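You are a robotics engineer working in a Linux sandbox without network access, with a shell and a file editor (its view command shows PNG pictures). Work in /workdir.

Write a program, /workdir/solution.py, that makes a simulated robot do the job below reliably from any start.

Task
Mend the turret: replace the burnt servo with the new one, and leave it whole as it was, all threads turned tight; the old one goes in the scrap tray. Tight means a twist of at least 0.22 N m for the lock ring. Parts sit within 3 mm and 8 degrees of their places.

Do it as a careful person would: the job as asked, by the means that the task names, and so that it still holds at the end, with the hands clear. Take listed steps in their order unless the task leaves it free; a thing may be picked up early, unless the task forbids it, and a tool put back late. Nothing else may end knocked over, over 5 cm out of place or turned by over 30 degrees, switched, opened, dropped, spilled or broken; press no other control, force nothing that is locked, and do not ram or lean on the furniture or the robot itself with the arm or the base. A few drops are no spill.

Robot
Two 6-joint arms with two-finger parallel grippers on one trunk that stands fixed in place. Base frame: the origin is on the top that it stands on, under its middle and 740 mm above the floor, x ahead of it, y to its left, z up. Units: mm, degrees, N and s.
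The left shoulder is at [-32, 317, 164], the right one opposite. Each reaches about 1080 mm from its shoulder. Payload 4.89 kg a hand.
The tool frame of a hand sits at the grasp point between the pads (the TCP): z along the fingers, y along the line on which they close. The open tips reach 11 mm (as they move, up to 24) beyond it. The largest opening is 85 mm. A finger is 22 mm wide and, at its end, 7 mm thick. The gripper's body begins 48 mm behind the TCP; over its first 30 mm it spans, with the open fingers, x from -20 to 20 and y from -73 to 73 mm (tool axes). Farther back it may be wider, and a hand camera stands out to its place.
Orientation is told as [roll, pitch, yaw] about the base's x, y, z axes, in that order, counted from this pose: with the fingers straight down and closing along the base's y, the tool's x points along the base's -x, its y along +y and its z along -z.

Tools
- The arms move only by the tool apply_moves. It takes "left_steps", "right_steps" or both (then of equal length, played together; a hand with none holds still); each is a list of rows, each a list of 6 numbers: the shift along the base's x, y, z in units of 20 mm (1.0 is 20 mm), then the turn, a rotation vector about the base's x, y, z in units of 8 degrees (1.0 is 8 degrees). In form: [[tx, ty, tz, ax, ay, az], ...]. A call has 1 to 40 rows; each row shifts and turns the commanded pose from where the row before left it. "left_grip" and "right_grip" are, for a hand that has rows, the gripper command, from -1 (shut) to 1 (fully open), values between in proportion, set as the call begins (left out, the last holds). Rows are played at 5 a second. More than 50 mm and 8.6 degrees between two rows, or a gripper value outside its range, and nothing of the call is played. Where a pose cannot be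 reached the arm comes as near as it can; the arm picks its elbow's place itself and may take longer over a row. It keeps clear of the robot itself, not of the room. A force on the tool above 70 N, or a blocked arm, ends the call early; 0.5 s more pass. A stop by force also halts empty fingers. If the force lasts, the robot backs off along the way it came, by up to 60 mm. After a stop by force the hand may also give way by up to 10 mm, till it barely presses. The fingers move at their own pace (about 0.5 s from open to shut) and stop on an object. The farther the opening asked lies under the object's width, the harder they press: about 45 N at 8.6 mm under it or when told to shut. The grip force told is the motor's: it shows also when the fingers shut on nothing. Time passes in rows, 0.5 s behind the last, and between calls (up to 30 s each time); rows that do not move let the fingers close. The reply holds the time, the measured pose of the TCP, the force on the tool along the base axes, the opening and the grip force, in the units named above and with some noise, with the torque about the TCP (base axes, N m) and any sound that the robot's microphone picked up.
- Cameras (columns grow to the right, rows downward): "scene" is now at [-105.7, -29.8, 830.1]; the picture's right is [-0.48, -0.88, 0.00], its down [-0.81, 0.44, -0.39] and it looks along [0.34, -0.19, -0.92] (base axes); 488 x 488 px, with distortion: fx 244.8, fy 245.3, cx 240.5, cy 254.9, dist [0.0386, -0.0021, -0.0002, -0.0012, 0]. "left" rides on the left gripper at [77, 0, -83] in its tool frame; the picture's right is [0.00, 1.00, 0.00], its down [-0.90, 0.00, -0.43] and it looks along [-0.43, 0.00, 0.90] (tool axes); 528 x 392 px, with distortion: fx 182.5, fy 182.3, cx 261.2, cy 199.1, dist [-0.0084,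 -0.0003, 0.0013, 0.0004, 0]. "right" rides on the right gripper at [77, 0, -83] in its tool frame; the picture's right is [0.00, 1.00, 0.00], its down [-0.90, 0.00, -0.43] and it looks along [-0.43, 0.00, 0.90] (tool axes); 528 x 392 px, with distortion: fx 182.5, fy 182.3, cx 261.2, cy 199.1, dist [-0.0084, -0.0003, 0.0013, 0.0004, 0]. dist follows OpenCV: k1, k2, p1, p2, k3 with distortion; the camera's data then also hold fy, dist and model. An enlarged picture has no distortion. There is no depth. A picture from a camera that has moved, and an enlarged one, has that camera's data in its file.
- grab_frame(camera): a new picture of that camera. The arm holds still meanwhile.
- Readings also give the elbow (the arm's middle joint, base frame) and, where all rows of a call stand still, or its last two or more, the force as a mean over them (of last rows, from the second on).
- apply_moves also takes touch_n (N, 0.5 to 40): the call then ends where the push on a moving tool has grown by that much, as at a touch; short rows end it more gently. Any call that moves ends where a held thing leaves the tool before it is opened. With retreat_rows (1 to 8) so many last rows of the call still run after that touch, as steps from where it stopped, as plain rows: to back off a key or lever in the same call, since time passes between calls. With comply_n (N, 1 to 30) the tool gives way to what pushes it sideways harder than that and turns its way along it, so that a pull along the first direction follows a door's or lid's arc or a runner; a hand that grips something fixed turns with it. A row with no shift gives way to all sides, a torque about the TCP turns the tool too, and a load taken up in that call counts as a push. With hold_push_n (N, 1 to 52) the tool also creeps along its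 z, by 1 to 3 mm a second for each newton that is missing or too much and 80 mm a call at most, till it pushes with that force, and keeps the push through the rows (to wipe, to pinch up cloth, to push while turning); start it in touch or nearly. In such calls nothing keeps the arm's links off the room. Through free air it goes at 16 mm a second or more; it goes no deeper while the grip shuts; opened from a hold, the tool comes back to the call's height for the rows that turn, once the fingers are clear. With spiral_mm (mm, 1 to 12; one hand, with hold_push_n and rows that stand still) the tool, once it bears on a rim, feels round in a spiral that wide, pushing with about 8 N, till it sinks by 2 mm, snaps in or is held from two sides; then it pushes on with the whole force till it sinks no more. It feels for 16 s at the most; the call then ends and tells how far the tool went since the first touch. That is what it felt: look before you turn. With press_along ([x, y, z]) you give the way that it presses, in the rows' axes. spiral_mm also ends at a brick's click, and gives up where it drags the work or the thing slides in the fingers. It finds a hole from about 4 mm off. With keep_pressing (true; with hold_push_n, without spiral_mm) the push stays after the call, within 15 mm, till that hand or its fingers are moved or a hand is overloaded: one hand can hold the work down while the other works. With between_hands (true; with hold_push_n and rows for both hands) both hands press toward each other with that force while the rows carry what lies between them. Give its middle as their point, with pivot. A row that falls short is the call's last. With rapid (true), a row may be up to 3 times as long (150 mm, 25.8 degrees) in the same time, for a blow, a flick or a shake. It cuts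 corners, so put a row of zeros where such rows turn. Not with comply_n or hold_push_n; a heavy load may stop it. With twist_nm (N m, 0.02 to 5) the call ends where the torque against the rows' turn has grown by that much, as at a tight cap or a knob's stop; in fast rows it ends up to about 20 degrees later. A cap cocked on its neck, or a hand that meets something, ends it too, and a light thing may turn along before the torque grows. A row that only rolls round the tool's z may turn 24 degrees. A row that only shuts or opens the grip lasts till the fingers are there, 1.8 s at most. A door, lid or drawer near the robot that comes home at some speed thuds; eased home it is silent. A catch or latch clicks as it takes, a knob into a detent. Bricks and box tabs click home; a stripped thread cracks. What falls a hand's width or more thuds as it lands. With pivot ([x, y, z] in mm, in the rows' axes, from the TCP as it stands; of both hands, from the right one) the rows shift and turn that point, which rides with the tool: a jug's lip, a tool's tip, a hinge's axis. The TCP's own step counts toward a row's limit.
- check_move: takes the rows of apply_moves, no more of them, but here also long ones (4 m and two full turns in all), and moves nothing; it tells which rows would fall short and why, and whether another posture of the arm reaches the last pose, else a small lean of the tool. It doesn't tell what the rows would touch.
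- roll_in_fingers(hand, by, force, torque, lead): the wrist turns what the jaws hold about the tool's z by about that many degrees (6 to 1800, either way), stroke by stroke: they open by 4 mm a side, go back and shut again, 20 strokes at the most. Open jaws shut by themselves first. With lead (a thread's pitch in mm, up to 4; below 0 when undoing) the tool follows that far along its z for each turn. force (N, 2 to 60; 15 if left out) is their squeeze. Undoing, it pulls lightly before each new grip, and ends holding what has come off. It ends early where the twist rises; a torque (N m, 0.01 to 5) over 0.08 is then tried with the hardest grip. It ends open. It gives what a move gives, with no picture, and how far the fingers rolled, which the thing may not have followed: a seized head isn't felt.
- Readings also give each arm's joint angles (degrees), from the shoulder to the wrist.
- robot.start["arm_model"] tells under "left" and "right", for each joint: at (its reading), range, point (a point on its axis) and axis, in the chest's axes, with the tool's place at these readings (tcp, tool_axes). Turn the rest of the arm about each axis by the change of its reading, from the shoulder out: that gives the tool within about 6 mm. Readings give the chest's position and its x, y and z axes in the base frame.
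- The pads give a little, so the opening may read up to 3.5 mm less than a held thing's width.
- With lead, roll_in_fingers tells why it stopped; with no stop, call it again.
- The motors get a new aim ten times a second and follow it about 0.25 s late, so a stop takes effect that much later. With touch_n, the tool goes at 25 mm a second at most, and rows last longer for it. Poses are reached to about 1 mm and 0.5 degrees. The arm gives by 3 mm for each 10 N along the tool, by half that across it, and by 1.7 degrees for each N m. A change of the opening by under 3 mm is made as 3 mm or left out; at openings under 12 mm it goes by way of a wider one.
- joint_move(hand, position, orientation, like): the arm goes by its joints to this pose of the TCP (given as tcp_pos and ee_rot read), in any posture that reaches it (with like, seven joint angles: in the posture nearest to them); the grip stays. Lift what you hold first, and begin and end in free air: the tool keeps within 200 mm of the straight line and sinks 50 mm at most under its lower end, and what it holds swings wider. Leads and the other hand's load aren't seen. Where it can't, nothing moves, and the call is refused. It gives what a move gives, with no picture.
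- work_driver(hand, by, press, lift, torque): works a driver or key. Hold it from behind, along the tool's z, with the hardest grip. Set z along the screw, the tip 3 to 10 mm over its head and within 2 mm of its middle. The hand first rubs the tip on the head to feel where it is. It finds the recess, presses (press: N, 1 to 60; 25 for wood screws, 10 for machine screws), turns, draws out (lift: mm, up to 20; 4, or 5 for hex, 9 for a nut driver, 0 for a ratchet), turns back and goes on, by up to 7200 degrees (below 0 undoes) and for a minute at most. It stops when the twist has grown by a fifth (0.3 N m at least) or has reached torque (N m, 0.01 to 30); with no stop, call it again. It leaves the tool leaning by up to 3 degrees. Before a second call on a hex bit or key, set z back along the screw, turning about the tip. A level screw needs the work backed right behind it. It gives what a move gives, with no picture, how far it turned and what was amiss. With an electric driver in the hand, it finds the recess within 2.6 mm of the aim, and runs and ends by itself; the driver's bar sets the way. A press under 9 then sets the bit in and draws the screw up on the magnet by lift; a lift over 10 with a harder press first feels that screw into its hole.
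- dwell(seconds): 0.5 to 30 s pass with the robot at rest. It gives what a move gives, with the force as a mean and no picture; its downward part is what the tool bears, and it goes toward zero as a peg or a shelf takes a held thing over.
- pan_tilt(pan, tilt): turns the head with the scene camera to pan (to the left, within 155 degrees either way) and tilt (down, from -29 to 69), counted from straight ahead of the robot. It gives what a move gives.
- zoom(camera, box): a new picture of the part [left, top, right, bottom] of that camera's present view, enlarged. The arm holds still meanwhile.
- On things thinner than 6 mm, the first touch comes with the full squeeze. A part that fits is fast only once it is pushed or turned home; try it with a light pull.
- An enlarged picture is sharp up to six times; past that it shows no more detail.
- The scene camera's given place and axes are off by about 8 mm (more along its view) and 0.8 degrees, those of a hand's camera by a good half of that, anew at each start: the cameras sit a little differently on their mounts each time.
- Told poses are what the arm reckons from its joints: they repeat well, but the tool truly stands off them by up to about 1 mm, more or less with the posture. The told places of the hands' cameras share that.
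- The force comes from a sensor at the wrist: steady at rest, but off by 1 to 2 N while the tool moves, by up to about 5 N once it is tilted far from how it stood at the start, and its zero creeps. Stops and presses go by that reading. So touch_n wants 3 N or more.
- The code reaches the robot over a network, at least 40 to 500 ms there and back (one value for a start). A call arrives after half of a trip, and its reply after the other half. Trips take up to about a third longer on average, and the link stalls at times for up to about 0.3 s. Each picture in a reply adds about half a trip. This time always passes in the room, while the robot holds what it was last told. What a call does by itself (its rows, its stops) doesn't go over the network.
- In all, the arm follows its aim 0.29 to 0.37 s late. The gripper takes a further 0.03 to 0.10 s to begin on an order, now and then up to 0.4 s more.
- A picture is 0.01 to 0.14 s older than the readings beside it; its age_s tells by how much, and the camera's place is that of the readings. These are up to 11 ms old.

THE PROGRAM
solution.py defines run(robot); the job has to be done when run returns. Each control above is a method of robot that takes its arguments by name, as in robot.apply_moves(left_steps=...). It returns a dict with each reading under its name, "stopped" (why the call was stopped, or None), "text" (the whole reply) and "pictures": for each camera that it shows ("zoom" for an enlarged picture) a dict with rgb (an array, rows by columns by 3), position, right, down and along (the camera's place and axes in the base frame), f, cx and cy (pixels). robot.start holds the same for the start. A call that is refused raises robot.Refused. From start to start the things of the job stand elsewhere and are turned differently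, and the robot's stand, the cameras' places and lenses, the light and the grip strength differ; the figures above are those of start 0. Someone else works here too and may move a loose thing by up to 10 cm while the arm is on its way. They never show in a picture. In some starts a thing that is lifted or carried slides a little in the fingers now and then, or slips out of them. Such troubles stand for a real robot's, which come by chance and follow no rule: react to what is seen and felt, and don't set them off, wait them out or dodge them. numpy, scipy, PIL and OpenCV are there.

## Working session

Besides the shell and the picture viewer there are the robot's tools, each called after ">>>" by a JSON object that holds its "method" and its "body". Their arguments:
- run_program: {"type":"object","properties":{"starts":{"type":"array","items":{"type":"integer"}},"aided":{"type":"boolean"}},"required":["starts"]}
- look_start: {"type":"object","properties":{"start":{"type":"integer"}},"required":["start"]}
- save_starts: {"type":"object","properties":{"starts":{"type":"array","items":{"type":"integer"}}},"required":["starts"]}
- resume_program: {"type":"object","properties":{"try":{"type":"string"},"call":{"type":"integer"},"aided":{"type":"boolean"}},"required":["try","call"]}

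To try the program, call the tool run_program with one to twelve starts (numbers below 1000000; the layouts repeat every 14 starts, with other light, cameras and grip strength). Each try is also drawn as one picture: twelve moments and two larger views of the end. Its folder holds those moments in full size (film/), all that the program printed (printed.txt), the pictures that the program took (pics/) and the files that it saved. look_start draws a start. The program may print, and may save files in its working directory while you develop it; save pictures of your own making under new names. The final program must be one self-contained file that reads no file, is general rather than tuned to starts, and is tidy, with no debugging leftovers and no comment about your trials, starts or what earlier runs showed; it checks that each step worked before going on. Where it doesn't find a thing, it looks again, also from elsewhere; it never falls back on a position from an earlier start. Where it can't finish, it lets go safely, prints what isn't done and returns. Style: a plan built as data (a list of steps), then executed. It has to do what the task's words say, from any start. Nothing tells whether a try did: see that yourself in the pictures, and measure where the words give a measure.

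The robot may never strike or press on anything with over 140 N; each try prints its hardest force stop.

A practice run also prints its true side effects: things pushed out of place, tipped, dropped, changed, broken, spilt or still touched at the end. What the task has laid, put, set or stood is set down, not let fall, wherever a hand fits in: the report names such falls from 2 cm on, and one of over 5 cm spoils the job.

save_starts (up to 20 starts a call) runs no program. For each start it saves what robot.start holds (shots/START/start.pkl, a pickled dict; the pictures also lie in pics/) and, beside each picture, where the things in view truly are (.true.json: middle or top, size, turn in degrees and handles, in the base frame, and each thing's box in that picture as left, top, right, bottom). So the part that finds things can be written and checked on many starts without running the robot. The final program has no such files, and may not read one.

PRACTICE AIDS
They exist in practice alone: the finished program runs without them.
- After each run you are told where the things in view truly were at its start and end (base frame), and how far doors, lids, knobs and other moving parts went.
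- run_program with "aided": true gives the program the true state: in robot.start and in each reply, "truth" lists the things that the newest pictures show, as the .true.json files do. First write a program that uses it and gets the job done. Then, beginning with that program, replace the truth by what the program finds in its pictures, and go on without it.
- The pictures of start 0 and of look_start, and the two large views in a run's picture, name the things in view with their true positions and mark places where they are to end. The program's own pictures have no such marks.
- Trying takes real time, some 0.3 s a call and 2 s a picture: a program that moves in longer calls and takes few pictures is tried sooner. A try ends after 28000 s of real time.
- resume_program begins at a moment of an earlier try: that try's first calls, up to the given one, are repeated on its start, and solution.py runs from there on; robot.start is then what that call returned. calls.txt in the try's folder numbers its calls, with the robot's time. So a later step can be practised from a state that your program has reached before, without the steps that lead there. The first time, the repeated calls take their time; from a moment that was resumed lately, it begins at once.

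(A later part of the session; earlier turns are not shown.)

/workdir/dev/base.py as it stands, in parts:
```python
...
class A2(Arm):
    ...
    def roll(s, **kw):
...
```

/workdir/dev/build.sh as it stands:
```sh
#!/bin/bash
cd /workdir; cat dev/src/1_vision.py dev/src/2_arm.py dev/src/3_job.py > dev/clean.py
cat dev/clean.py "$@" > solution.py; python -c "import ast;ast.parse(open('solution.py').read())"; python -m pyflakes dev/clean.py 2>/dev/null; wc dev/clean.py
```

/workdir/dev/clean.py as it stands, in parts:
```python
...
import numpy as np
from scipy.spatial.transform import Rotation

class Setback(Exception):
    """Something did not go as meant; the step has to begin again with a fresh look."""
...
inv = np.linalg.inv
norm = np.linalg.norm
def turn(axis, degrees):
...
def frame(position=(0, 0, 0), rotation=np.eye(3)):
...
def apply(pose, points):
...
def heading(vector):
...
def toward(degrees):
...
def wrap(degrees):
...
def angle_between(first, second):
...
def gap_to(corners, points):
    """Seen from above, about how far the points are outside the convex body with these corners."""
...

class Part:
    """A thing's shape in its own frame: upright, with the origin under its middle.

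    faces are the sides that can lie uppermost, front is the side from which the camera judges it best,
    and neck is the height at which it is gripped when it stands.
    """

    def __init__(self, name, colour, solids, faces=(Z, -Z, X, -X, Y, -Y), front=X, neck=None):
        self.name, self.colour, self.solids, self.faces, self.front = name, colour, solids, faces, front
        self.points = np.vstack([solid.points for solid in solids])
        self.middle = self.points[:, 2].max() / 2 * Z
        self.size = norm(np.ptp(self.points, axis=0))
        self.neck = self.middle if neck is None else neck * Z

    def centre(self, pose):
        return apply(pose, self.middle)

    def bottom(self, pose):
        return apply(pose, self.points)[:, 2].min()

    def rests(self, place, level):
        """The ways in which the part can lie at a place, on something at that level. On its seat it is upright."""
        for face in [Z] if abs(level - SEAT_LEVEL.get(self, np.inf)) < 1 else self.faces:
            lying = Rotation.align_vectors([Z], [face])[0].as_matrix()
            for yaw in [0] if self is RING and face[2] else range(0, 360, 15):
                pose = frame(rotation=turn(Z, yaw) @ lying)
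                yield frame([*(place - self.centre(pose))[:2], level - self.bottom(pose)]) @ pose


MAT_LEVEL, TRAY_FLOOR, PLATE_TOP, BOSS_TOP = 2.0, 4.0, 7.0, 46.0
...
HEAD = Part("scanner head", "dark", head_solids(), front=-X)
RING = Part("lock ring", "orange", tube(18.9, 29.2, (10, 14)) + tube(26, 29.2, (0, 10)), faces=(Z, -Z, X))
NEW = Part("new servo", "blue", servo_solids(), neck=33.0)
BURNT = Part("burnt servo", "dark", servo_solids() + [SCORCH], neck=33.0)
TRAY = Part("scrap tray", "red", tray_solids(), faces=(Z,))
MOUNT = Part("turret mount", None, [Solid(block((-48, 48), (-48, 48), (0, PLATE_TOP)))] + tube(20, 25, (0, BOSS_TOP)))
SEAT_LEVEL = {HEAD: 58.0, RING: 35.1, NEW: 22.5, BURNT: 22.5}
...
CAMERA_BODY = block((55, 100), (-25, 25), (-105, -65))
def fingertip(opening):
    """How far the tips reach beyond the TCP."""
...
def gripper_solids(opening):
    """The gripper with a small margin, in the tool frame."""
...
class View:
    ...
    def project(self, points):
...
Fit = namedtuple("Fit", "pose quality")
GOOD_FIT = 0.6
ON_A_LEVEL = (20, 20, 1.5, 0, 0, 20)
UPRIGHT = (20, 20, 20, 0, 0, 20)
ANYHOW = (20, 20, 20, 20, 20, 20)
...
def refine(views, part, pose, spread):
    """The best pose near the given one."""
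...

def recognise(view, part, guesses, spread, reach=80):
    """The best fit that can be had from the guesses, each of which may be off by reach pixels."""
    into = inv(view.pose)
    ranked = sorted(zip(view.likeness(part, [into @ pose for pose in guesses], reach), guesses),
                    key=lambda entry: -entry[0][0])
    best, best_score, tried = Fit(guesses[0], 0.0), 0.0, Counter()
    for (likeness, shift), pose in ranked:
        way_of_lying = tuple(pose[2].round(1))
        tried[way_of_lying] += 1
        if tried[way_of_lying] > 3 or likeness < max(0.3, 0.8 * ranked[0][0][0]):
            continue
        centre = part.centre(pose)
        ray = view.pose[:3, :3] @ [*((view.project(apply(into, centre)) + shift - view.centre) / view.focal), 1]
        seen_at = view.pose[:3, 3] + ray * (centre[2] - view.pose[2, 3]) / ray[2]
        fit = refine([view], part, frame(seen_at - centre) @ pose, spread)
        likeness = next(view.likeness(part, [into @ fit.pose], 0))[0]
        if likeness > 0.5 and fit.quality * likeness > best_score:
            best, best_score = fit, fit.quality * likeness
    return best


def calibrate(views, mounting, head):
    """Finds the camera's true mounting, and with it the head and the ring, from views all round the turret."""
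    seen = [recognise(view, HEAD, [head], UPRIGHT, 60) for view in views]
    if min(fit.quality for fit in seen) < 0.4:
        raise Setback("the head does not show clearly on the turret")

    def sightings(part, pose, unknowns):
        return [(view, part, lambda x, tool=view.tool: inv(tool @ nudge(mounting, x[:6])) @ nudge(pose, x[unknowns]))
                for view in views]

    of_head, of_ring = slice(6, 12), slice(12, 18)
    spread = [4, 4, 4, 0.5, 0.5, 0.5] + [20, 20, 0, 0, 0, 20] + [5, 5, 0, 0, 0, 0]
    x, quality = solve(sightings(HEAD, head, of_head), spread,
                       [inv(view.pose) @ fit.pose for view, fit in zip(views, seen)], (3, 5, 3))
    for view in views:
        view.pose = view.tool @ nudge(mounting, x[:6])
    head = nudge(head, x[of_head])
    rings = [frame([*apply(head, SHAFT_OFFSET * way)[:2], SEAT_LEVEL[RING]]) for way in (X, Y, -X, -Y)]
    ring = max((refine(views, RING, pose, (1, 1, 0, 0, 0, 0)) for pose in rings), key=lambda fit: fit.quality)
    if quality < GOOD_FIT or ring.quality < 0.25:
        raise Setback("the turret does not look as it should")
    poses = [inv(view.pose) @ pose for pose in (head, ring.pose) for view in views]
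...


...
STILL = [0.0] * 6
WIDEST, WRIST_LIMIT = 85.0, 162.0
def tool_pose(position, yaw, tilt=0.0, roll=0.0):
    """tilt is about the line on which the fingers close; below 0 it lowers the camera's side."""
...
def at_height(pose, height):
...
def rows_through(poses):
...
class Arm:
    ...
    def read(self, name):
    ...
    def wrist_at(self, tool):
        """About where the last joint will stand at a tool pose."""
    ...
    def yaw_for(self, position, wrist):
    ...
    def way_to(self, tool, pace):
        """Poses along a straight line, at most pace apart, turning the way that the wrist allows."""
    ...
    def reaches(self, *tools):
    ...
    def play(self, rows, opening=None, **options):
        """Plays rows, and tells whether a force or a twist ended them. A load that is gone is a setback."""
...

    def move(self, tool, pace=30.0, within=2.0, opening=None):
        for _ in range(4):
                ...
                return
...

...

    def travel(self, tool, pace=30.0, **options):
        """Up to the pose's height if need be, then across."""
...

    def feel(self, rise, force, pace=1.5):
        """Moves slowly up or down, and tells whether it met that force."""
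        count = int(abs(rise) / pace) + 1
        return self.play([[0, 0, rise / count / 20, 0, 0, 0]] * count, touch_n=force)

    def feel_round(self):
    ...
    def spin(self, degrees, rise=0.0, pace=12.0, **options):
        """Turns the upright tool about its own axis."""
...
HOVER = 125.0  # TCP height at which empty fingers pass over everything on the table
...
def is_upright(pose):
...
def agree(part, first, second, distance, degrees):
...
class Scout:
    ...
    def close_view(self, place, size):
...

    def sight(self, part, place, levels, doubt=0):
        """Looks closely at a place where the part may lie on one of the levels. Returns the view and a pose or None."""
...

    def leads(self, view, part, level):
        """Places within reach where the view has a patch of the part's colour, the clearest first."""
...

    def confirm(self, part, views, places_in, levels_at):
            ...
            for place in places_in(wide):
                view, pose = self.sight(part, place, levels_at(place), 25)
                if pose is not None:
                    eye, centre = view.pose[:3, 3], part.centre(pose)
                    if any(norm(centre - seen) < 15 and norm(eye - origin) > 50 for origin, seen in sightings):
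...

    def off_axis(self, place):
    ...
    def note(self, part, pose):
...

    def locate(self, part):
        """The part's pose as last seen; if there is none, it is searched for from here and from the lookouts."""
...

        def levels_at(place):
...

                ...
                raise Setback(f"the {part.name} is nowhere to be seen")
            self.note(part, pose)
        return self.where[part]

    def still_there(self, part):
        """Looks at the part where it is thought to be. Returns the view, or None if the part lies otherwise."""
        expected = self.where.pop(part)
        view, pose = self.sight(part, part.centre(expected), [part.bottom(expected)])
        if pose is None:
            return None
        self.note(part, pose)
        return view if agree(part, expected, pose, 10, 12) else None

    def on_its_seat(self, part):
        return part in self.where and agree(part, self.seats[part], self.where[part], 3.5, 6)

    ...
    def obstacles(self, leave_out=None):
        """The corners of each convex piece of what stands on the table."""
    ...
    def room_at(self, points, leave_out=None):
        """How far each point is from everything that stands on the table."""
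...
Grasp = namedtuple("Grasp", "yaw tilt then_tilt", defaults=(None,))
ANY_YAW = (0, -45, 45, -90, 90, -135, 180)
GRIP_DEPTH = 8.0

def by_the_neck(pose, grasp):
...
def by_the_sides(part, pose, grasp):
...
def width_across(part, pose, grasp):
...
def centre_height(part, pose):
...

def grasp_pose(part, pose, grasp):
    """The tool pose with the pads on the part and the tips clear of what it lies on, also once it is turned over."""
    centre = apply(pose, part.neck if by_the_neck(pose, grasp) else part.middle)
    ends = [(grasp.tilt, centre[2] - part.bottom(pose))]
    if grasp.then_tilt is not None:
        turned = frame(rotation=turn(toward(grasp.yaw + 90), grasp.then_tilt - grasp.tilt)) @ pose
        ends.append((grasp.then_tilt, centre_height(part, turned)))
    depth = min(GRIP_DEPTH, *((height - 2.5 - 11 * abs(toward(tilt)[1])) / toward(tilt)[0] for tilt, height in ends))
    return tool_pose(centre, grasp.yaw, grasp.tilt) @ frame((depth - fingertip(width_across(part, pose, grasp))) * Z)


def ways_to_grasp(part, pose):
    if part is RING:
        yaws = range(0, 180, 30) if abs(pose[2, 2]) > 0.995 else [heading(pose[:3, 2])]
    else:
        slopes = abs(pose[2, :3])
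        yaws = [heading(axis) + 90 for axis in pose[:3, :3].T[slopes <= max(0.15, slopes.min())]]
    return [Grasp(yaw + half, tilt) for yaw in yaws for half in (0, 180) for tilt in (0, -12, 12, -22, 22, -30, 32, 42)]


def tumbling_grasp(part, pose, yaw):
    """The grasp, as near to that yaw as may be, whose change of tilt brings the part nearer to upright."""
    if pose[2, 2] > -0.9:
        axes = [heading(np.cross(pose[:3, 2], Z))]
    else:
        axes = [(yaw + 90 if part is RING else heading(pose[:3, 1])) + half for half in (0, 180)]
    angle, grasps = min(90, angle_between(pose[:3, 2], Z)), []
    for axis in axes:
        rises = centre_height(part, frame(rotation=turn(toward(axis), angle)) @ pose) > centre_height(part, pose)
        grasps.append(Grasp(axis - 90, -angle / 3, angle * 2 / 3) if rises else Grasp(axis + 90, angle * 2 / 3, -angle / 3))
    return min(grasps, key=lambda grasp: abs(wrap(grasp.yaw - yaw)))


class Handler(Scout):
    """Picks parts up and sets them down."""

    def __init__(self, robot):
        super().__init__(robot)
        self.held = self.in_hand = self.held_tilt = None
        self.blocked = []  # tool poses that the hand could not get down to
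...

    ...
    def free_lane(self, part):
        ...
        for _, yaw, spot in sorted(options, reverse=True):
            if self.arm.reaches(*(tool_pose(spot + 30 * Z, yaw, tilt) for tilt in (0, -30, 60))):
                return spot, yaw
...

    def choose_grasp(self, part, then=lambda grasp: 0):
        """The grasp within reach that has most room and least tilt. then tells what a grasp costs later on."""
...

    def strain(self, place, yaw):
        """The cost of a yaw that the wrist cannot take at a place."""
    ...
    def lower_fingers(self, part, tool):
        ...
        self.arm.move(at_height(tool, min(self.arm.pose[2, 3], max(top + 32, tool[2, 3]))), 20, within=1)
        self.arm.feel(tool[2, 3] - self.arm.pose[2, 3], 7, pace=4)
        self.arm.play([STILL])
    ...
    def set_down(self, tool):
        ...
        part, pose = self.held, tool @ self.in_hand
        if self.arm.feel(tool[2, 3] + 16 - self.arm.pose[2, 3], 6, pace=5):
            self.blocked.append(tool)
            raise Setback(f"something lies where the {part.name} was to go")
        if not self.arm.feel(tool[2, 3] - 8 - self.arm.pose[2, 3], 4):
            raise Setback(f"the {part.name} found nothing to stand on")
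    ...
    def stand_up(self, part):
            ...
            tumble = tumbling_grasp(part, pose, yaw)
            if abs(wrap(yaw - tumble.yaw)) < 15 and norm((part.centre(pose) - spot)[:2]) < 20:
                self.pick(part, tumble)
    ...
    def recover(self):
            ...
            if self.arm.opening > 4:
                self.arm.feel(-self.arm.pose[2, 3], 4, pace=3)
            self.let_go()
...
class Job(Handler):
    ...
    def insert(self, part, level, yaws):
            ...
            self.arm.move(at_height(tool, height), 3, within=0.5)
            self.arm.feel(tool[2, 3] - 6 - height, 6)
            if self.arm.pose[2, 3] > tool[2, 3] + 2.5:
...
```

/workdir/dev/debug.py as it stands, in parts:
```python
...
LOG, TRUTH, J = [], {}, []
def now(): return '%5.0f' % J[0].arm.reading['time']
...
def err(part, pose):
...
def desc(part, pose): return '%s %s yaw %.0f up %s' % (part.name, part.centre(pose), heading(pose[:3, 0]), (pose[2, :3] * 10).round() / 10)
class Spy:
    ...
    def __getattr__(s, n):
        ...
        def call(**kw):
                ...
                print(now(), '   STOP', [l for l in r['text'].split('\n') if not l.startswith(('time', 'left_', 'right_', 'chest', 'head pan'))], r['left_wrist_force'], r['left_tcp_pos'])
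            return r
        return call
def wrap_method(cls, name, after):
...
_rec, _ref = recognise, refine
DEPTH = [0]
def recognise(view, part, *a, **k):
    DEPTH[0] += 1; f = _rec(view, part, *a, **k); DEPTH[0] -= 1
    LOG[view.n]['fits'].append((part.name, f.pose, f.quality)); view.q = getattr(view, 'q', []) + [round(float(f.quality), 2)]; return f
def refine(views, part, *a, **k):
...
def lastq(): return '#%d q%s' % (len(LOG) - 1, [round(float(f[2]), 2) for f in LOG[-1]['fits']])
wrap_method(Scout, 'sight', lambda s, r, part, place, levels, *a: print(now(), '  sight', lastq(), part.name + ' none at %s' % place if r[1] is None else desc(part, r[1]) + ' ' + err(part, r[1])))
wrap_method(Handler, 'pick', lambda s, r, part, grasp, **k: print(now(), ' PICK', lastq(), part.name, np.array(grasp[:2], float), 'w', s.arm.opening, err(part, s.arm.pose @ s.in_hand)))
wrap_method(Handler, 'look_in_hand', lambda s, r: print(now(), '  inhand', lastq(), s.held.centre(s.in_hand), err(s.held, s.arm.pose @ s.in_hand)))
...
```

View /workdir/runs/024_start12/film.png

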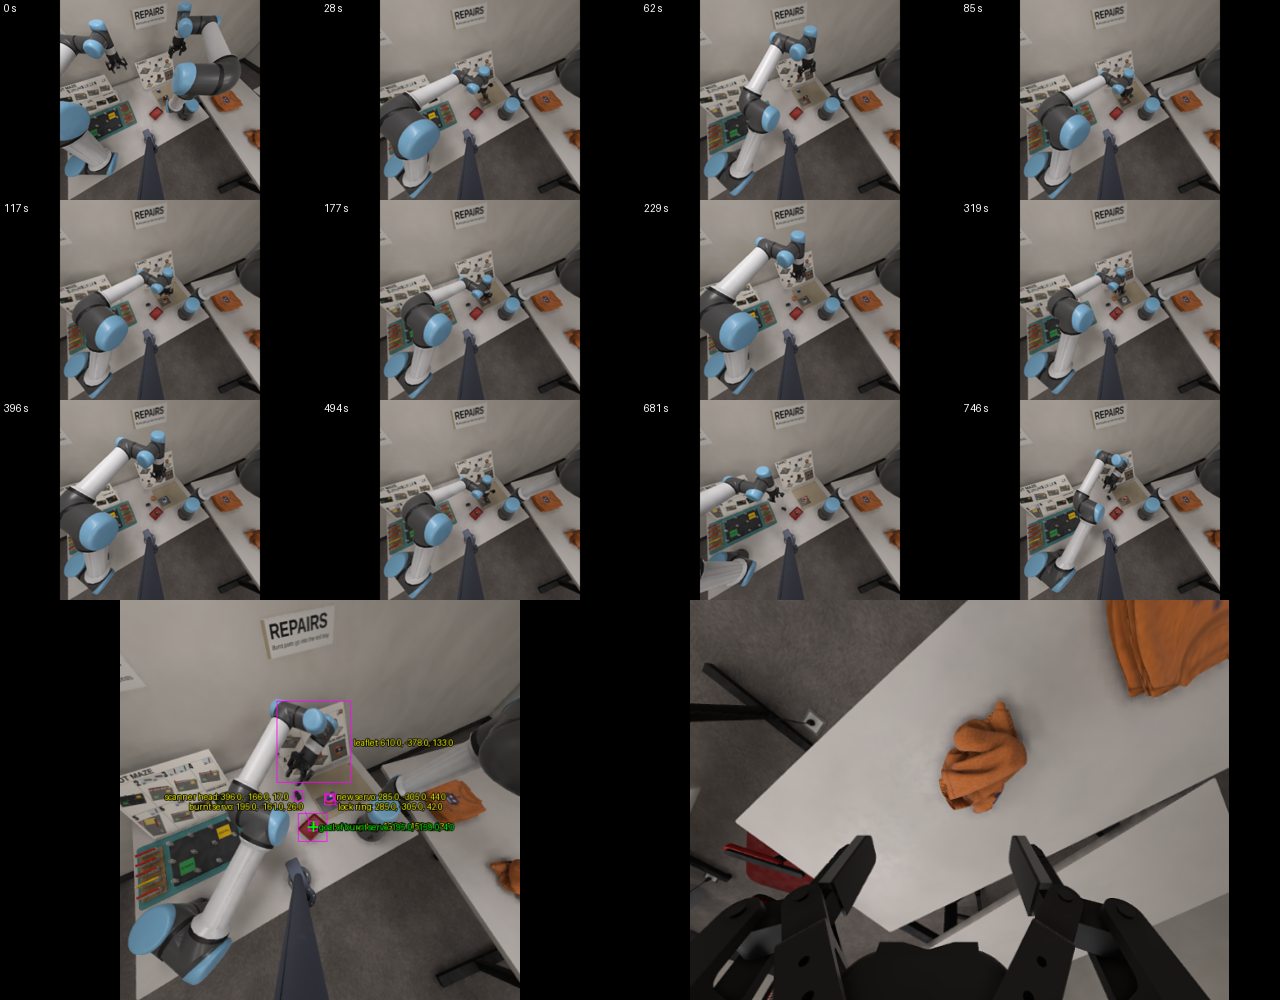

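```bash
cd /workdir && cp -r dev/src dev/src_v1 && cat > dev/ed.py <<'E'
def sub(f, a, b, n=1):
    s=open(f).read(); assert s.count(a)>=1, a
    if n==1: assert s.count(a)==1, (a, s.count(a))
    open(f,'w').write(s.replace(a,b))
def between(f, a, b, new):
    s=open(f).read(); assert s.count(a)==1,(a,s.count(a)); i=s.index(a); j=s.index(b,i+1)
    open(f,'w').write(s[:i]+new+s[j:])
V,A,J=['/workdir/dev/src/'+x for x in ('1_vision.py','2_arm.py','3_job.py')]
E
python - <<'E'
exec(open('dev/ed.py').read())
sub(V,"from scipy.spatial.transform import Rotation","from scipy.spatial import ConvexHull\nfrom scipy.spatial.transform import Rotation")
between(V,'class Part:','    def centre(self, pose):','''def resting_ways(points, middle):
    """The directions in a body that can point up while it lies still on a flat top."""
    facets = ConvexHull(points).equations
    feet = middle - (facets @ [*middle, 1])[:, None] * facets[:, :3]
    steady = (feet @ facets[:, :3].T + facets[:, 3]).max(1) < 1e-6
    return np.unique(-facets[steady, :3].round(2), axis=0)


class Part:
    """A thing's shape in its own frame: upright, with the origin under its middle.

    ups are the directions that can point up, front is the side from which the camera judges it best,
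    and neck is the height at which it is gripped when it stands.
    """

    def __init__(self, name, colour, solids, ups=None, front=X, neck=None):
        self.name, self.colour, self.solids, self.front = name, colour, solids, front
        self.points = np.vstack([solid.points for solid in solids])
        self.middle = self.points[:, 2].max() / 2 * Z
        self.ups = ups or resting_ways(self.points, self.middle)
        self.size = norm(np.ptp(self.points, axis=0))
        self.neck = self.middle if neck is None else neck * Z

''')
sub(V,"for face in [Z] if abs(level - SEAT_LEVEL.get(self, np.inf)) < 1 else self.faces:","for up in [Z] if abs(level - SEAT_LEVEL.get(self, np.inf)) < 1 else self.ups:")
sub(V,"Rotation.align_vectors([Z], [face])","Rotation.align_vectors([Z], [up])")
sub(V,"self is RING and face[2]","self is RING and up[2]")
sub(V,"faces=(Z, -Z, X)","ups=(Z, -Z, X)"); sub(V,"faces=(Z,))","ups=(Z,))")
between(V,'def recognise(','def calibrate(','''def likely_poses(view, part, guesses, reach=80):
    """The guesses that look most like the picture, each shifted by up to reach pixels to where it does."""
    into, tried = inv(view.pose), Counter()
    ranked = sorted(zip(view.likeness(part, [into @ pose for pose in guesses], reach), guesses),
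                    key=lambda entry: -entry[0][0])
    for (likeness, shift), pose in ranked:
        way_of_lying = tuple(pose[2].round(1))
        tried[way_of_lying] += 1
        if tried[way_of_lying] <= 3 and likeness > max(0.3, 0.8 * ranked[0][0][0]):
            centre = part.centre(pose)
            ray = view.pose[:3, :3] @ [*((view.project(apply(into, centre)) + shift - view.centre) / view.focal), 1]
            yield frame(view.pose[:3, 3] + ray * (centre[2] - view.pose[2, 3]) / ray[2] - centre) @ pose


def recognise(views, part, guesses, spread, reach=80):
    """The best fit to all the views that can be had from the guesses."""
    best, best_score = Fit(guesses[0], 0.0), 0.0
    for pose in (pose for view in views for pose in likely_poses(view, part, guesses, reach)):
        fit = refine(views, part, pose, spread)
        likeness = np.mean([next(view.likeness(part, [inv(view.pose) @ fit.pose], 0))[0] for view in views])
        if likeness > 0.5 and fit.quality * likeness > best_score:
            best, best_score = fit, fit.quality * likeness
    return best


''')
sub(V,"recognise(view, HEAD, [head], UPRIGHT, 60)","recognise([view], HEAD, [head], UPRIGHT, 60)")

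between(A,'    def move(self, tool','    def travel(','''    def head_for(self, tool, pace, opening=None):
        if self.play(rows_through(self.way_to(tool, pace)) + [STILL], opening):
            raise Setback("the arm met something on its way")

    def move(self, tool, pace=30.0, within=2.0, opening=None):
        for _ in range(4):
            self.head_for(tool, pace, opening)
            miss = norm(self.pose[:3, 3] - tool[:3, 3]) + 30 * norm(self.pose[:3, :3] - tool[:3, :3])
            if miss < within:
                return
        if miss > max(5, within):
            raise Setback("a pose is out of reach")

    def rise_to(self, height, pace=20.0):
        """Straight up; where the arm is stretched too far for that, also towards its base."""
        for inward in (0, 0, 40, 80):
            if self.pose[2, 3] > height - 3:
                return
            shift = inward * toward(heading(self.base - self.read("tcp_pos")))
            self.head_for(at_height(frame(shift) @ self.pose, height), pace)

''')
sub(A,'''    def feel(self, rise, force, pace=1.5):
        """Moves slowly up or down, and tells whether it met that force."""
        count = int(abs(rise) / pace) + 1
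        return self.play([[0, 0, rise / count / 20, 0, 0, 0]] * count, touch_n=force)
''','''    def feel(self, shift, force, pace=1.5):
        """Shifts slowly, and tells whether it met that force."""
        count = int(norm(shift) / pace) + 1
        return self.play([[*shift / count / 20, 0, 0, 0]] * count, touch_n=force)

    def sink_to(self, height, force, pace=1.5):
        return self.feel((height - self.pose[2, 3]) * Z, force, pace)
''')
sub(J,"self.arm.feel(tool[2, 3] - self.arm.pose[2, 3], 7, pace=4)","self.arm.sink_to(tool[2, 3], 7, pace=4)")
sub(J,"self.arm.feel(tool[2, 3] + 16 - self.arm.pose[2, 3], 6, pace=5)","self.arm.sink_to(tool[2, 3] + 16, 6, pace=5)")
sub(J,"self.arm.feel(tool[2, 3] - 8 - self.arm.pose[2, 3], 4)","self.arm.sink_to(tool[2, 3] - 10, 4)")
sub(J,"self.arm.feel(-self.arm.pose[2, 3], 4, pace=3)","self.arm.sink_to(0, 4, pace=3)")
sub(J,"self.arm.feel(tool[2, 3] - 6 - height, 6)","self.arm.sink_to(tool[2, 3] - 6, 6)")

between(J,'    def sight(','    def leads(','''    def sight(self, part, place, levels):
        """Looks closely at a place where the part may lie on one of the levels. Returns its pose, or None."""
        views = [self.close_view(place, part.size + 50)]
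        guesses = [pose for level in levels for pose in part.rests(place, level)]
        fit = recognise(views, part, guesses, ON_A_LEVEL, 105)
        if fit.quality < GOOD_FIT + 0.1:
            askew = recognise(views, part, guesses, ANYHOW, 105)
            if askew.quality > fit.quality + 0.05 and -6 < part.bottom(askew.pose) < 75:
                fit = askew
        twins = [other.centre(pose) for other, pose in self.where.items() if {other, part} == {HEAD, BURNT}]
        if fit.quality < GOOD_FIT or any(norm(part.centre(fit.pose) - twin) < 20 for twin in twins):
            return None
        return fit.pose

''')
sub(J,'''                view, pose = self.sight(part, place, levels_at(place), 25)
                if pose is not None:
                    eye, centre = view.pose[:3, 3], part.centre(pose)''','''                pose = self.sight(part, place, levels_at(place))
                if pose is not None:
                    eye, centre = wide.pose[:3, 3], part.centre(pose)''')
sub(J,'''    def locate(self, part):''','''    def examine(self, part, pose):
        """Looks at a part from three sides to settle how it lies, and notes that if it shows."""
        centre, views = part.centre(pose), []
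        for wrists in ((-120, -80), (0, 40, -40), (120, 80)):
            for yaw in (self.arm.yaw_for(centre, wrist) for wrist in wrists):
                tool = tool_pose([*(centre - 50 * toward(yaw))[:2], HOVER + 10], yaw)
                if self.off_axis((tool @ self.mounting)[:3, 3]) < 330 and self.arm.reaches(tool):
                    self.arm.travel(tool, within=8, opening=WIDEST)
                    views.append(self.close_view(centre, part.size + 20))
                    break
        fit = recognise(views, part, [pose, *part.rests(centre, part.bottom(pose))], ANYHOW, 120)
        if fit.quality >= GOOD_FIT:
            self.note(part, fit.pose)

    def locate(self, part):''')
sub(J,'''            self.note(part, pose)
        return self.where[part]
''','''            self.note(part, pose)
            if part is not TRAY:
                self.examine(part, pose)
        return self.where[part]
''')
between(J,'    def still_there(','    def on_its_seat(','''    def still_there(self, part):
        """Looks at the part where it is thought to be. Returns the view, or None if the part lies otherwise."""
        expected = self.where.pop(part)
        view = self.close_view(part.centre(expected), part.size)
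        fit = recognise([view], part, [expected], ON_A_LEVEL)
        if fit.quality < GOOD_FIT or not agree(part, expected, fit.pose, 12, 12):
            return None
        self.note(part, fit.pose)
        return view

''')
between(J,'def grasp_pose(','class Handler','''def grasp_pose(part, pose, grasp):
    """The tool pose with the pads well on the part and the tips clear of what it lies on, also once it is turned over."""
    centre = apply(pose, part.neck if by_the_neck(pose, grasp) else part.middle)
    ends = [(grasp.tilt, centre[2] - part.bottom(pose))]
    if grasp.then_tilt is not None:
        turned = frame(rotation=turn(toward(grasp.yaw + 90), grasp.then_tilt - grasp.tilt)) @ pose
        ends.append((grasp.then_tilt, centre_height(part, turned)))

    def depth(aside):
        slants = [(*toward(tilt)[:2], height) for tilt, height in ends]
        return min(GRIP_DEPTH, *((height - 2.5 - HALF_PAD * abs(sin) + aside * sin) / cos for cos, sin, height in slants))

    aside = max(sorted(range(-8, 9), key=abs), key=lambda aside: min(depth(aside), HALF_PAD - abs(aside)))
    reach = fingertip(width_across(part, pose, grasp))
    return tool_pose(centre, grasp.yaw, grasp.tilt) @ frame([aside, 0, depth(aside) - reach])


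def ways_to_grasp(part, pose):
    if part is RING:
        yaws = range(0, 180, 30) if abs(pose[2, 2]) > 0.995 else [heading(pose[:3, 2])]
    else:
        slopes = abs(pose[2, :3])
        yaws = [heading(axis) + 90 for axis in pose[:3, :3].T[slopes <= max(0.15, slopes.min())]]
    return [Grasp(yaw + half, tilt) for yaw in yaws for half in (0, 180) for tilt in (0, -12, 12, -22, 22, -30, 32, 42)]


def tumbling_grasp(part, pose, yaw):
    """The grasp, as near to that yaw as may be, whose change of tilt brings the part nearer to upright."""
    if part is not RING:
        line = heading(pose[:3, int(abs(pose[2, 1]) < 0.5)])
    else:
        line = yaw + 90 if abs(pose[2, 2]) > 0.95 else heading(pose[:3, 2]) + 90
    axis = max((line, line + 180), key=lambda axis: (turn(toward(axis), 90) @ pose[:3, 2])[2])
    angle = min(90, angle_between(pose[:3, 2], Z))
    return min(Grasp(axis - 90, -angle / 3, angle * 2 / 3), Grasp(axis + 90, angle * 2 / 3, -angle / 3),
               key=lambda grasp: abs(wrap(grasp.yaw - yaw)))


''')
sub(J,"GRIP_DEPTH = 8.0","GRIP_DEPTH, HALF_PAD = 8.0, 11.0")
sub(J,"if self.arm.reaches(*(tool_pose(spot + 30 * Z, yaw, tilt) for tilt in (0, -30, 60))):",
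      "leans = ((30, 0), (30, -30), (30, 60), (HOVER + 20, 60))\n            if self.arm.reaches(*(tool_pose(spot + height * Z, yaw, tilt) for height, tilt in leans)):")
between(J,'    def choose_grasp(','    def strain(','''    def room_for(self, part, grasp):
        """How far the open hand stays from all else as it takes the part."""
        pose = self.where[part]
        pieces = [solid.points for solid in gripper_solids(width_across(part, pose, grasp) + 14)] + [CAMERA_BODY]
        points = np.vstack([np.linspace(piece, np.roll(piece, step, 0), 3, endpoint=False).reshape(-1, 3)
                            for piece in pieces for step in (2, 4)])
        return self.room_at(apply(grasp_pose(part, pose, grasp), points), part).min()

    def choose_grasp(self, part, then=lambda grasp: 0):
        """The grasp within reach that has most room and least tilt. then tells what a grasp costs later on."""
        pose, options = self.where[part], []
        for grasp in ways_to_grasp(part, pose):
            tool, room = grasp_pose(part, pose, grasp), self.room_for(part, grasp)
            barred = room < -1.5 or any(agree(HEAD, tool, other, 15, 20) for other in self.blocked)
            far_out = max(0, self.off_axis((tool @ self.mounting)[:3, 3]) - 170)
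            cost = (3 * max(0, 6 - room) + far_out / 4 + abs(grasp.tilt) + 20 * (not by_the_sides(part, pose, grasp))
                    + abs(self.arm.wrist_at(tool)) / 60 + then(grasp))
            options.append((barred, cost, grasp, tool))
        for barred, _, grasp, tool in sorted(options, key=lambda option: option[:2]):
            if barred and part.bottom(pose) < PLATE_TOP + 8:
                self.draw_out(part)
                raise Setback(f"the {part.name} had no room round it for the fingers")
            if self.arm.reaches(at_height(tool, HOVER), frame(-10 * Z) @ tool):
                return grasp
        raise Setback(f"the {part.name} is out of reach")

    def draw_out(self, part):
        """Slides a part towards open ground, with the shut fingertips pressed lightly on it."""
        pose = self.where.pop(part)
        points, centre = apply(pose, part.points), part.centre(pose)
        walls = [corners for corners in self.obstacles() if corners[:, 2].max() > part.bottom(pose) + 3]

        def freedom(angle):
            swept = np.array([points + far * toward(angle) for far in (10, 25, 40)])
            room = np.min([gap_to(corners, swept).min(1) for corners in walls], axis=0)
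            return np.minimum(room, 25).sum() - self.off_axis(centre + 40 * toward(angle)) / 10

        angle, top = max(range(0, 360, 20), key=freedom), points[:, 2].max()
        tools = [tool_pose([*centre[:2], top + fingertip(0)], angle + half) for half in (0, 180, 90, -90)]
        tool = next((tool for tool in tools if self.arm.reaches(at_height(tool, HOVER), tool)), None)
        if tool is None:
            raise Setback(f"the {part.name} is out of reach")
        self.arm.travel(at_height(tool, HOVER), opening=0)
        self.arm.sink_to(tool[2, 3] - 8, 4, pace=3)
        self.arm.spin(0, rise=-1.5)
        self.arm.feel(45 * toward(angle), 15, pace=3)
        self.arm.rise_to(HOVER)

''')
sub(J,'''        self.note(part, pose)
        self.still_there(part)
        self.locate(part)
''','''        self.note(part, pose)
        if not (is_upright(pose) and self.still_there(part)):
            self.where.pop(part, None)
            self.examine(part, pose)
        self.locate(part)
''')
sub(J,"if abs(wrap(yaw - tumble.yaw)) < 15 and norm((part.centre(pose) - spot)[:2]) < 20:","if abs(wrap(yaw - tumble.yaw)) < 20 and norm((part.centre(pose) - spot)[:2]) < 45:")

D='dev/debug.py'
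sub(D,'''def recognise(view, part, *a, **k):
    DEPTH[0] += 1; f = _rec(view, part, *a, **k); DEPTH[0] -= 1
    LOG[view.n]['fits'].append((part.name, f.pose, f.quality)); view.q = getattr(view, 'q', []) + [round(float(f.quality), 2)]; return f''','''def recognise(views, part, *a, **k):
    DEPTH[0] += 1; f = _rec(views, part, *a, **k); DEPTH[0] -= 1
    for v in views: LOG[v.n]['fits'].append((part.name, f.pose, f.quality)); LOG[v.n]['group'] = [w.n for w in views]
    return f''')
sub(D,"part.name + ' none at %s' % place if r[1] is None else desc(part, r[1]) + ' ' + err(part, r[1])))","part.name + ' none at %s' % place if r is None else desc(part, r) + ' ' + err(part, r)))\ndef known(s, part): return desc(part, s.where[part]) + ' ' + err(part, s.where[part]) if part in s.where else part.name + ' UNKNOWN'\nwrap_method(Scout, 'examine', lambda s, r, part, pose: print(now(), '  EXAM', LOG[-1].get('group'), lastq(), known(s, part)))\nwrap_method(Scout, 'still_there', lambda s, r, part: print(now(), '  still', lastq(), known(s, part)))\nwrap_method(Handler, 'draw_out', lambda s, r, part: print(now(), '  DRAWN OUT', s.arm.read('tcp_pos')))")
sub(D,"            return r\n        return call","            if 'sound' in r['text']: print(now(), '   SOUND', [l for l in r['text'].split('\\n') if 'sound' in l])\n            return r\n        return call")
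sub(D,"np.array(grasp[:2], float)","np.array([wrap(grasp.yaw), grasp.tilt], float)")
E
dev/build.sh; python - <<'E'
exec(open('/workdir/dev/clean.py').read())
np.set_printoptions(precision=2,suppress=True)
for p in (HEAD,NEW,BURNT): print(p.name, np.array(p.ups).tolist())
# tip clearance check
def lows(part,pose,g):
    t=grasp_pose(part,pose,g); w=width_across(part,pose,g); tip=fingertip(w); out=[]
    rel=inv(t)@pose
    for tilt in (g.tilt,g.then_tilt):
        if tilt is None: continue
        T=tool_pose([0,0,0],g.yaw,tilt); P=T@rel
        out.append((apply(T,np.array([[11,0,tip],[-11,0,tip]]))[:,2]-part.bottom(P)).round(1).tolist()+[round(angle_between(P[:3,2],Z))])
    return out, (part.centre(rel)-[0,0,tip]).round(1), round(w,1)
for part in (RING,NEW,HEAD):
    for pose in part.rests(np.array([300,-100,0.]),0):
        if abs(wrap(heading(pose[:3,:3]@Rotation.align_vectors([Z],[pose[2,:3]])[0].as_matrix().T@X)))>1 or is_upright(pose): continue
        for yaw in (0,90,180,270):
            g=tumbling_grasp(part,pose,yaw)
            if abs(wrap(g.yaw-yaw))<5: print(part.name,pose[2,:3],np.array(g),lows(part,pose,g))
E
```

```text
 1336  7583 64562 dev/clean.py
scanner head [[-1.0, -0.0, -0.0], [0.0, -1.0, 0.0], [-0.0, -0.92, 0.38], [-0.0, -0.0, -1.0], [0.0, 0.0, 1.0], [0.0, 0.92, 0.38], [-0.0, 1.0, -0.0], [0.56, 0.0, -0.83], [0.71, -0.0, -0.7], [1.0, 0.0, 0.0]]
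new servo [[-0.94, 0.0, 0.35], [-0.92, 0.0, -0.39], [0.0, -1.0, -0.0], [-0.0, -0.0, 1.0], [0.0, 1.0, 0.0], [0.55, 0.0, -0.83], [0.94, 0.0, 0.35]]
burnt servo [[-0.94, 0.0, 0.35], [-0.92, 0.0, -0.39], [0.0, -1.0, -0.0], [-0.0, -0.0, 1.0], [0.0, 1.0, 0.0], [0.55, 0.0, -0.83], [0.94, 0.0, 0.35]]
lock ring [ 0.  0. -1.] [  0. -30.  60.] ([[2.5, 13.5, 180], [30.1, 11.0, 90]], array([ 8. ,  0. , -3.5]), np.float64(58.4))
lock ring [ 0.  0. -1.] [ 90. -30.  60.] ([[2.5, 13.5, 180], [30.1, 11.0, 90]], array([ 8. ,  0. , -3.5]), np.float64(58.4))
lock ring [ 0.  0. -1.] [540.  60. -30.] ([[21.6, 2.5, 180], [16.4, 27.4, 90]], array([-8. , -0. , -3.8]), np.float64(58.4))
lock ring [ 0.  0. -1.] [630.  60. -30.] ([[21.6, 2.5, 180], [16.4, 27.4, 90]], array([-8. , -0. , -3.8]), np.float64(58.4))
lock ring [1. 0. 0.] [360. -30.  60.] ([[16.4, 27.4, 90], [21.6, 2.5, 0]], array([-8. , -0. , -3.8]), np.float64(58.4))
lock ring [1. 0. 0.] [540.  60. -30.] ([[30.1, 11.0, 90], [2.5, 13.5, 0]], array([ 8. , -0. , -3.5]), np.float64(58.4))
new servo [-0.94  0.    0.35] [360.    46.39 -23.19] ([[24.9, 8.9, 70], [10.3, 19.0, 0]], array([-0.,  0., -8.]), np.float64(16.0))
new servo [-0.94  0.    0.35] [180.   -23.19  46.39] ([[10.7, 19.4, 70], [24.4, 8.5, 0]], array([ 0.,  0., -8.]), np.float64(16.0))
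new servo [-0.92  0.   -0.39] [360.  60. -30.] ([[26.4, 7.4, 113], [13.7, 24.7, 23]], array([ 0., -0., -8.]), np.float64(16.0))
new servo [-0.92  0.   -0.39] [180. -30.  60.] ([[8.5, 19.5, 113], [31.6, 12.6, 23]], array([ 0.,  0., -8.]), np.float64(16.0))
new servo [ 0. -1.  0.] [ 90.  60. -30.] ([[21.6, 2.5, 90], [9.5, 20.5, 0]], array([-7. ,  0. , -4.1]), np.float64(46.0))
new servo [ 0. -1.  0.] [-90. -30.  60.] ([[2.5, 13.5, 90], [23.4, 4.4, 0]], array([ 7.,  0., -4.]), np.float64(46.0))
new servo [0. 1. 0.] [ 90. -30.  60.] ([[2.5, 13.5, 90], [23.4, 4.4, 0]], array([ 7., -0., -4.]), np.float64(46.0))
new servo [0. 1. 0.] [270.  60. -30.] ([[21.6, 2.5, 90], [9.5, 20.5, 0]], array([-7. ,  0. , -4.1]), np.float64(46.0))
new servo [ 0.55  0.   -0.83] [  0. -30.  60.] ([[3.8, 14.8, 146], [30.6, 11.6, 56]], array([-0.,  0., -8.]), np.float64(16.0))
new servo [ 0.55  0.   -0.83] [180.  60. -30.] ([[21.8, 2.7, 146], [12.7, 23.7, 56]], array([-0., -0., -8.]), np.float64(16.0))
new servo [0.94 0.   0.35] [  0.   -23.19  46.39] ([[10.7, 19.4, 70], [24.4, 8.5, 0]], array([ 0.,  0., -8.]), np.float64(16.0))
new servo [0.94 0.   0.35] [180.    46.39 -23.19] ([[24.9, 8.9, 70], [10.3, 19.0, 0]], array([-0., -0., -8.]), np.float64(16.0))
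scanner head [-1.  0.  0.] [360.  60. -30.] ([[21.8, 2.7, 90], [2.6, 13.6, 0]], array([-4., -0., -8.]), np.float64(48.0))
scanner head [-1.  0.  0.] [180. -30.  60.] ([[2.7, 13.7, 90], [21.6, 2.5, 0]], array([ 2. ,  0. , -6.5]), np.float64(48.0))
scanner head [ 0. -1.  0.] [ 90.  60. -30.] ([[29.5, 10.5, 90], [4.6, 15.6, 0]], array([ 0.,  0., -8.]), np.float64(29.1))
scanner head [ 0. -1.  0.] [-90. -30.  60.] ([[11.6, 22.6, 90], [22.5, 3.5, 0]], array([-0.,  0., -8.]), np.float64(29.1))
scanner head [ 0.   -0.92  0.38] [ 90.    45.04 -22.52] ([[27.5, 12.0, 68], [5.4, 13.8, 0]], array([-0.,  0., -8.]), np.float64(29.1))
scanner head [ 0.   -0.92  0.38] [-90.   -22.52  45.04] ([[13.8, 22.2, 68], [19.1, 3.6, 0]], array([-0.,  0., -8.]), np.float64(29.1))
scanner head [ 0.  0. -1.] [  0. -30.  60.] ([[4.6, 15.6, 180], [21.8, 2.8, 90]], array([ 0.,  0., -8.]), np.float64(48.0))
scanner head [ 0.  0. -1.] [180.  60. -30.] ([[22.5, 3.5, 180], [3.9, 14.9, 90]], array([-0., -0., -8.]), np.float64(48.0))
scanner head [0.   0.92 0.38] [ 90.   -22.52  45.04] ([[13.8, 22.2, 68], [19.1, 3.6, 0]], array([ 0., -0., -8.]), np.float64(29.1))
scanner head [0.   0.92 0.38] [270.    45.04 -22.52] ([[27.5, 12.0, 68], [5.4, 13.8, 0]], array([ 0.,  0., -8.]), np.float64(29.1))
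scanner head [0. 1. 0.] [ 90. -30.  60.] ([[11.6, 22.6, 90], [22.5, 3.5, 0]], array([-0., -0., -8.]), np.float64(29.1))
scanner head [0. 1. 0.] [270.  60. -30.] ([[29.5, 10.5, 90], [4.6, 15.6, 0]], array([ 0.,  0., -8.]), np.float64(29.1))
scanner head [ 0.56  0.   -0.83] [  0. -30.  60.] ([[7.8, 18.8, 146], [25.6, 6.6, 56]], array([-0.,  0., -8.]), np.float64(48.0))
scanner head [ 0.56  0.   -0.83] [180.  60. -30.] ([[25.7, 6.7, 146], [7.7, 18.7, 56]], array([-0., -0., -8.]), np.float64(48.0))
scanner head [ 0.71  0.   -0.7 ] [  0. -30.  60.] ([[7.5, 18.5, 135], [26.6, 7.6, 45]], array([-0.,  0., -8.]), np.float64(48.0))
scanner head [ 0.71  0.   -0.7 ] [180.  60. -30.] ([[25.5, 6.4, 135], [8.7, 19.7, 45]], array([-0., -0., -8.]), np.float64(48.0))
scanner head [1. 0. 0.] [  0. -30.  60.] ([[3.9, 14.9, 90], [22.5, 3.5, 0]], array([-0.,  0., -8.]), np.float64(48.0))
scanner head [1. 0. 0.] [180.  60. -30.] ([[21.8, 2.8, 90], [4.6, 15.6, 0]], array([-0., -0., -8.]), np.float64(48.0))
```

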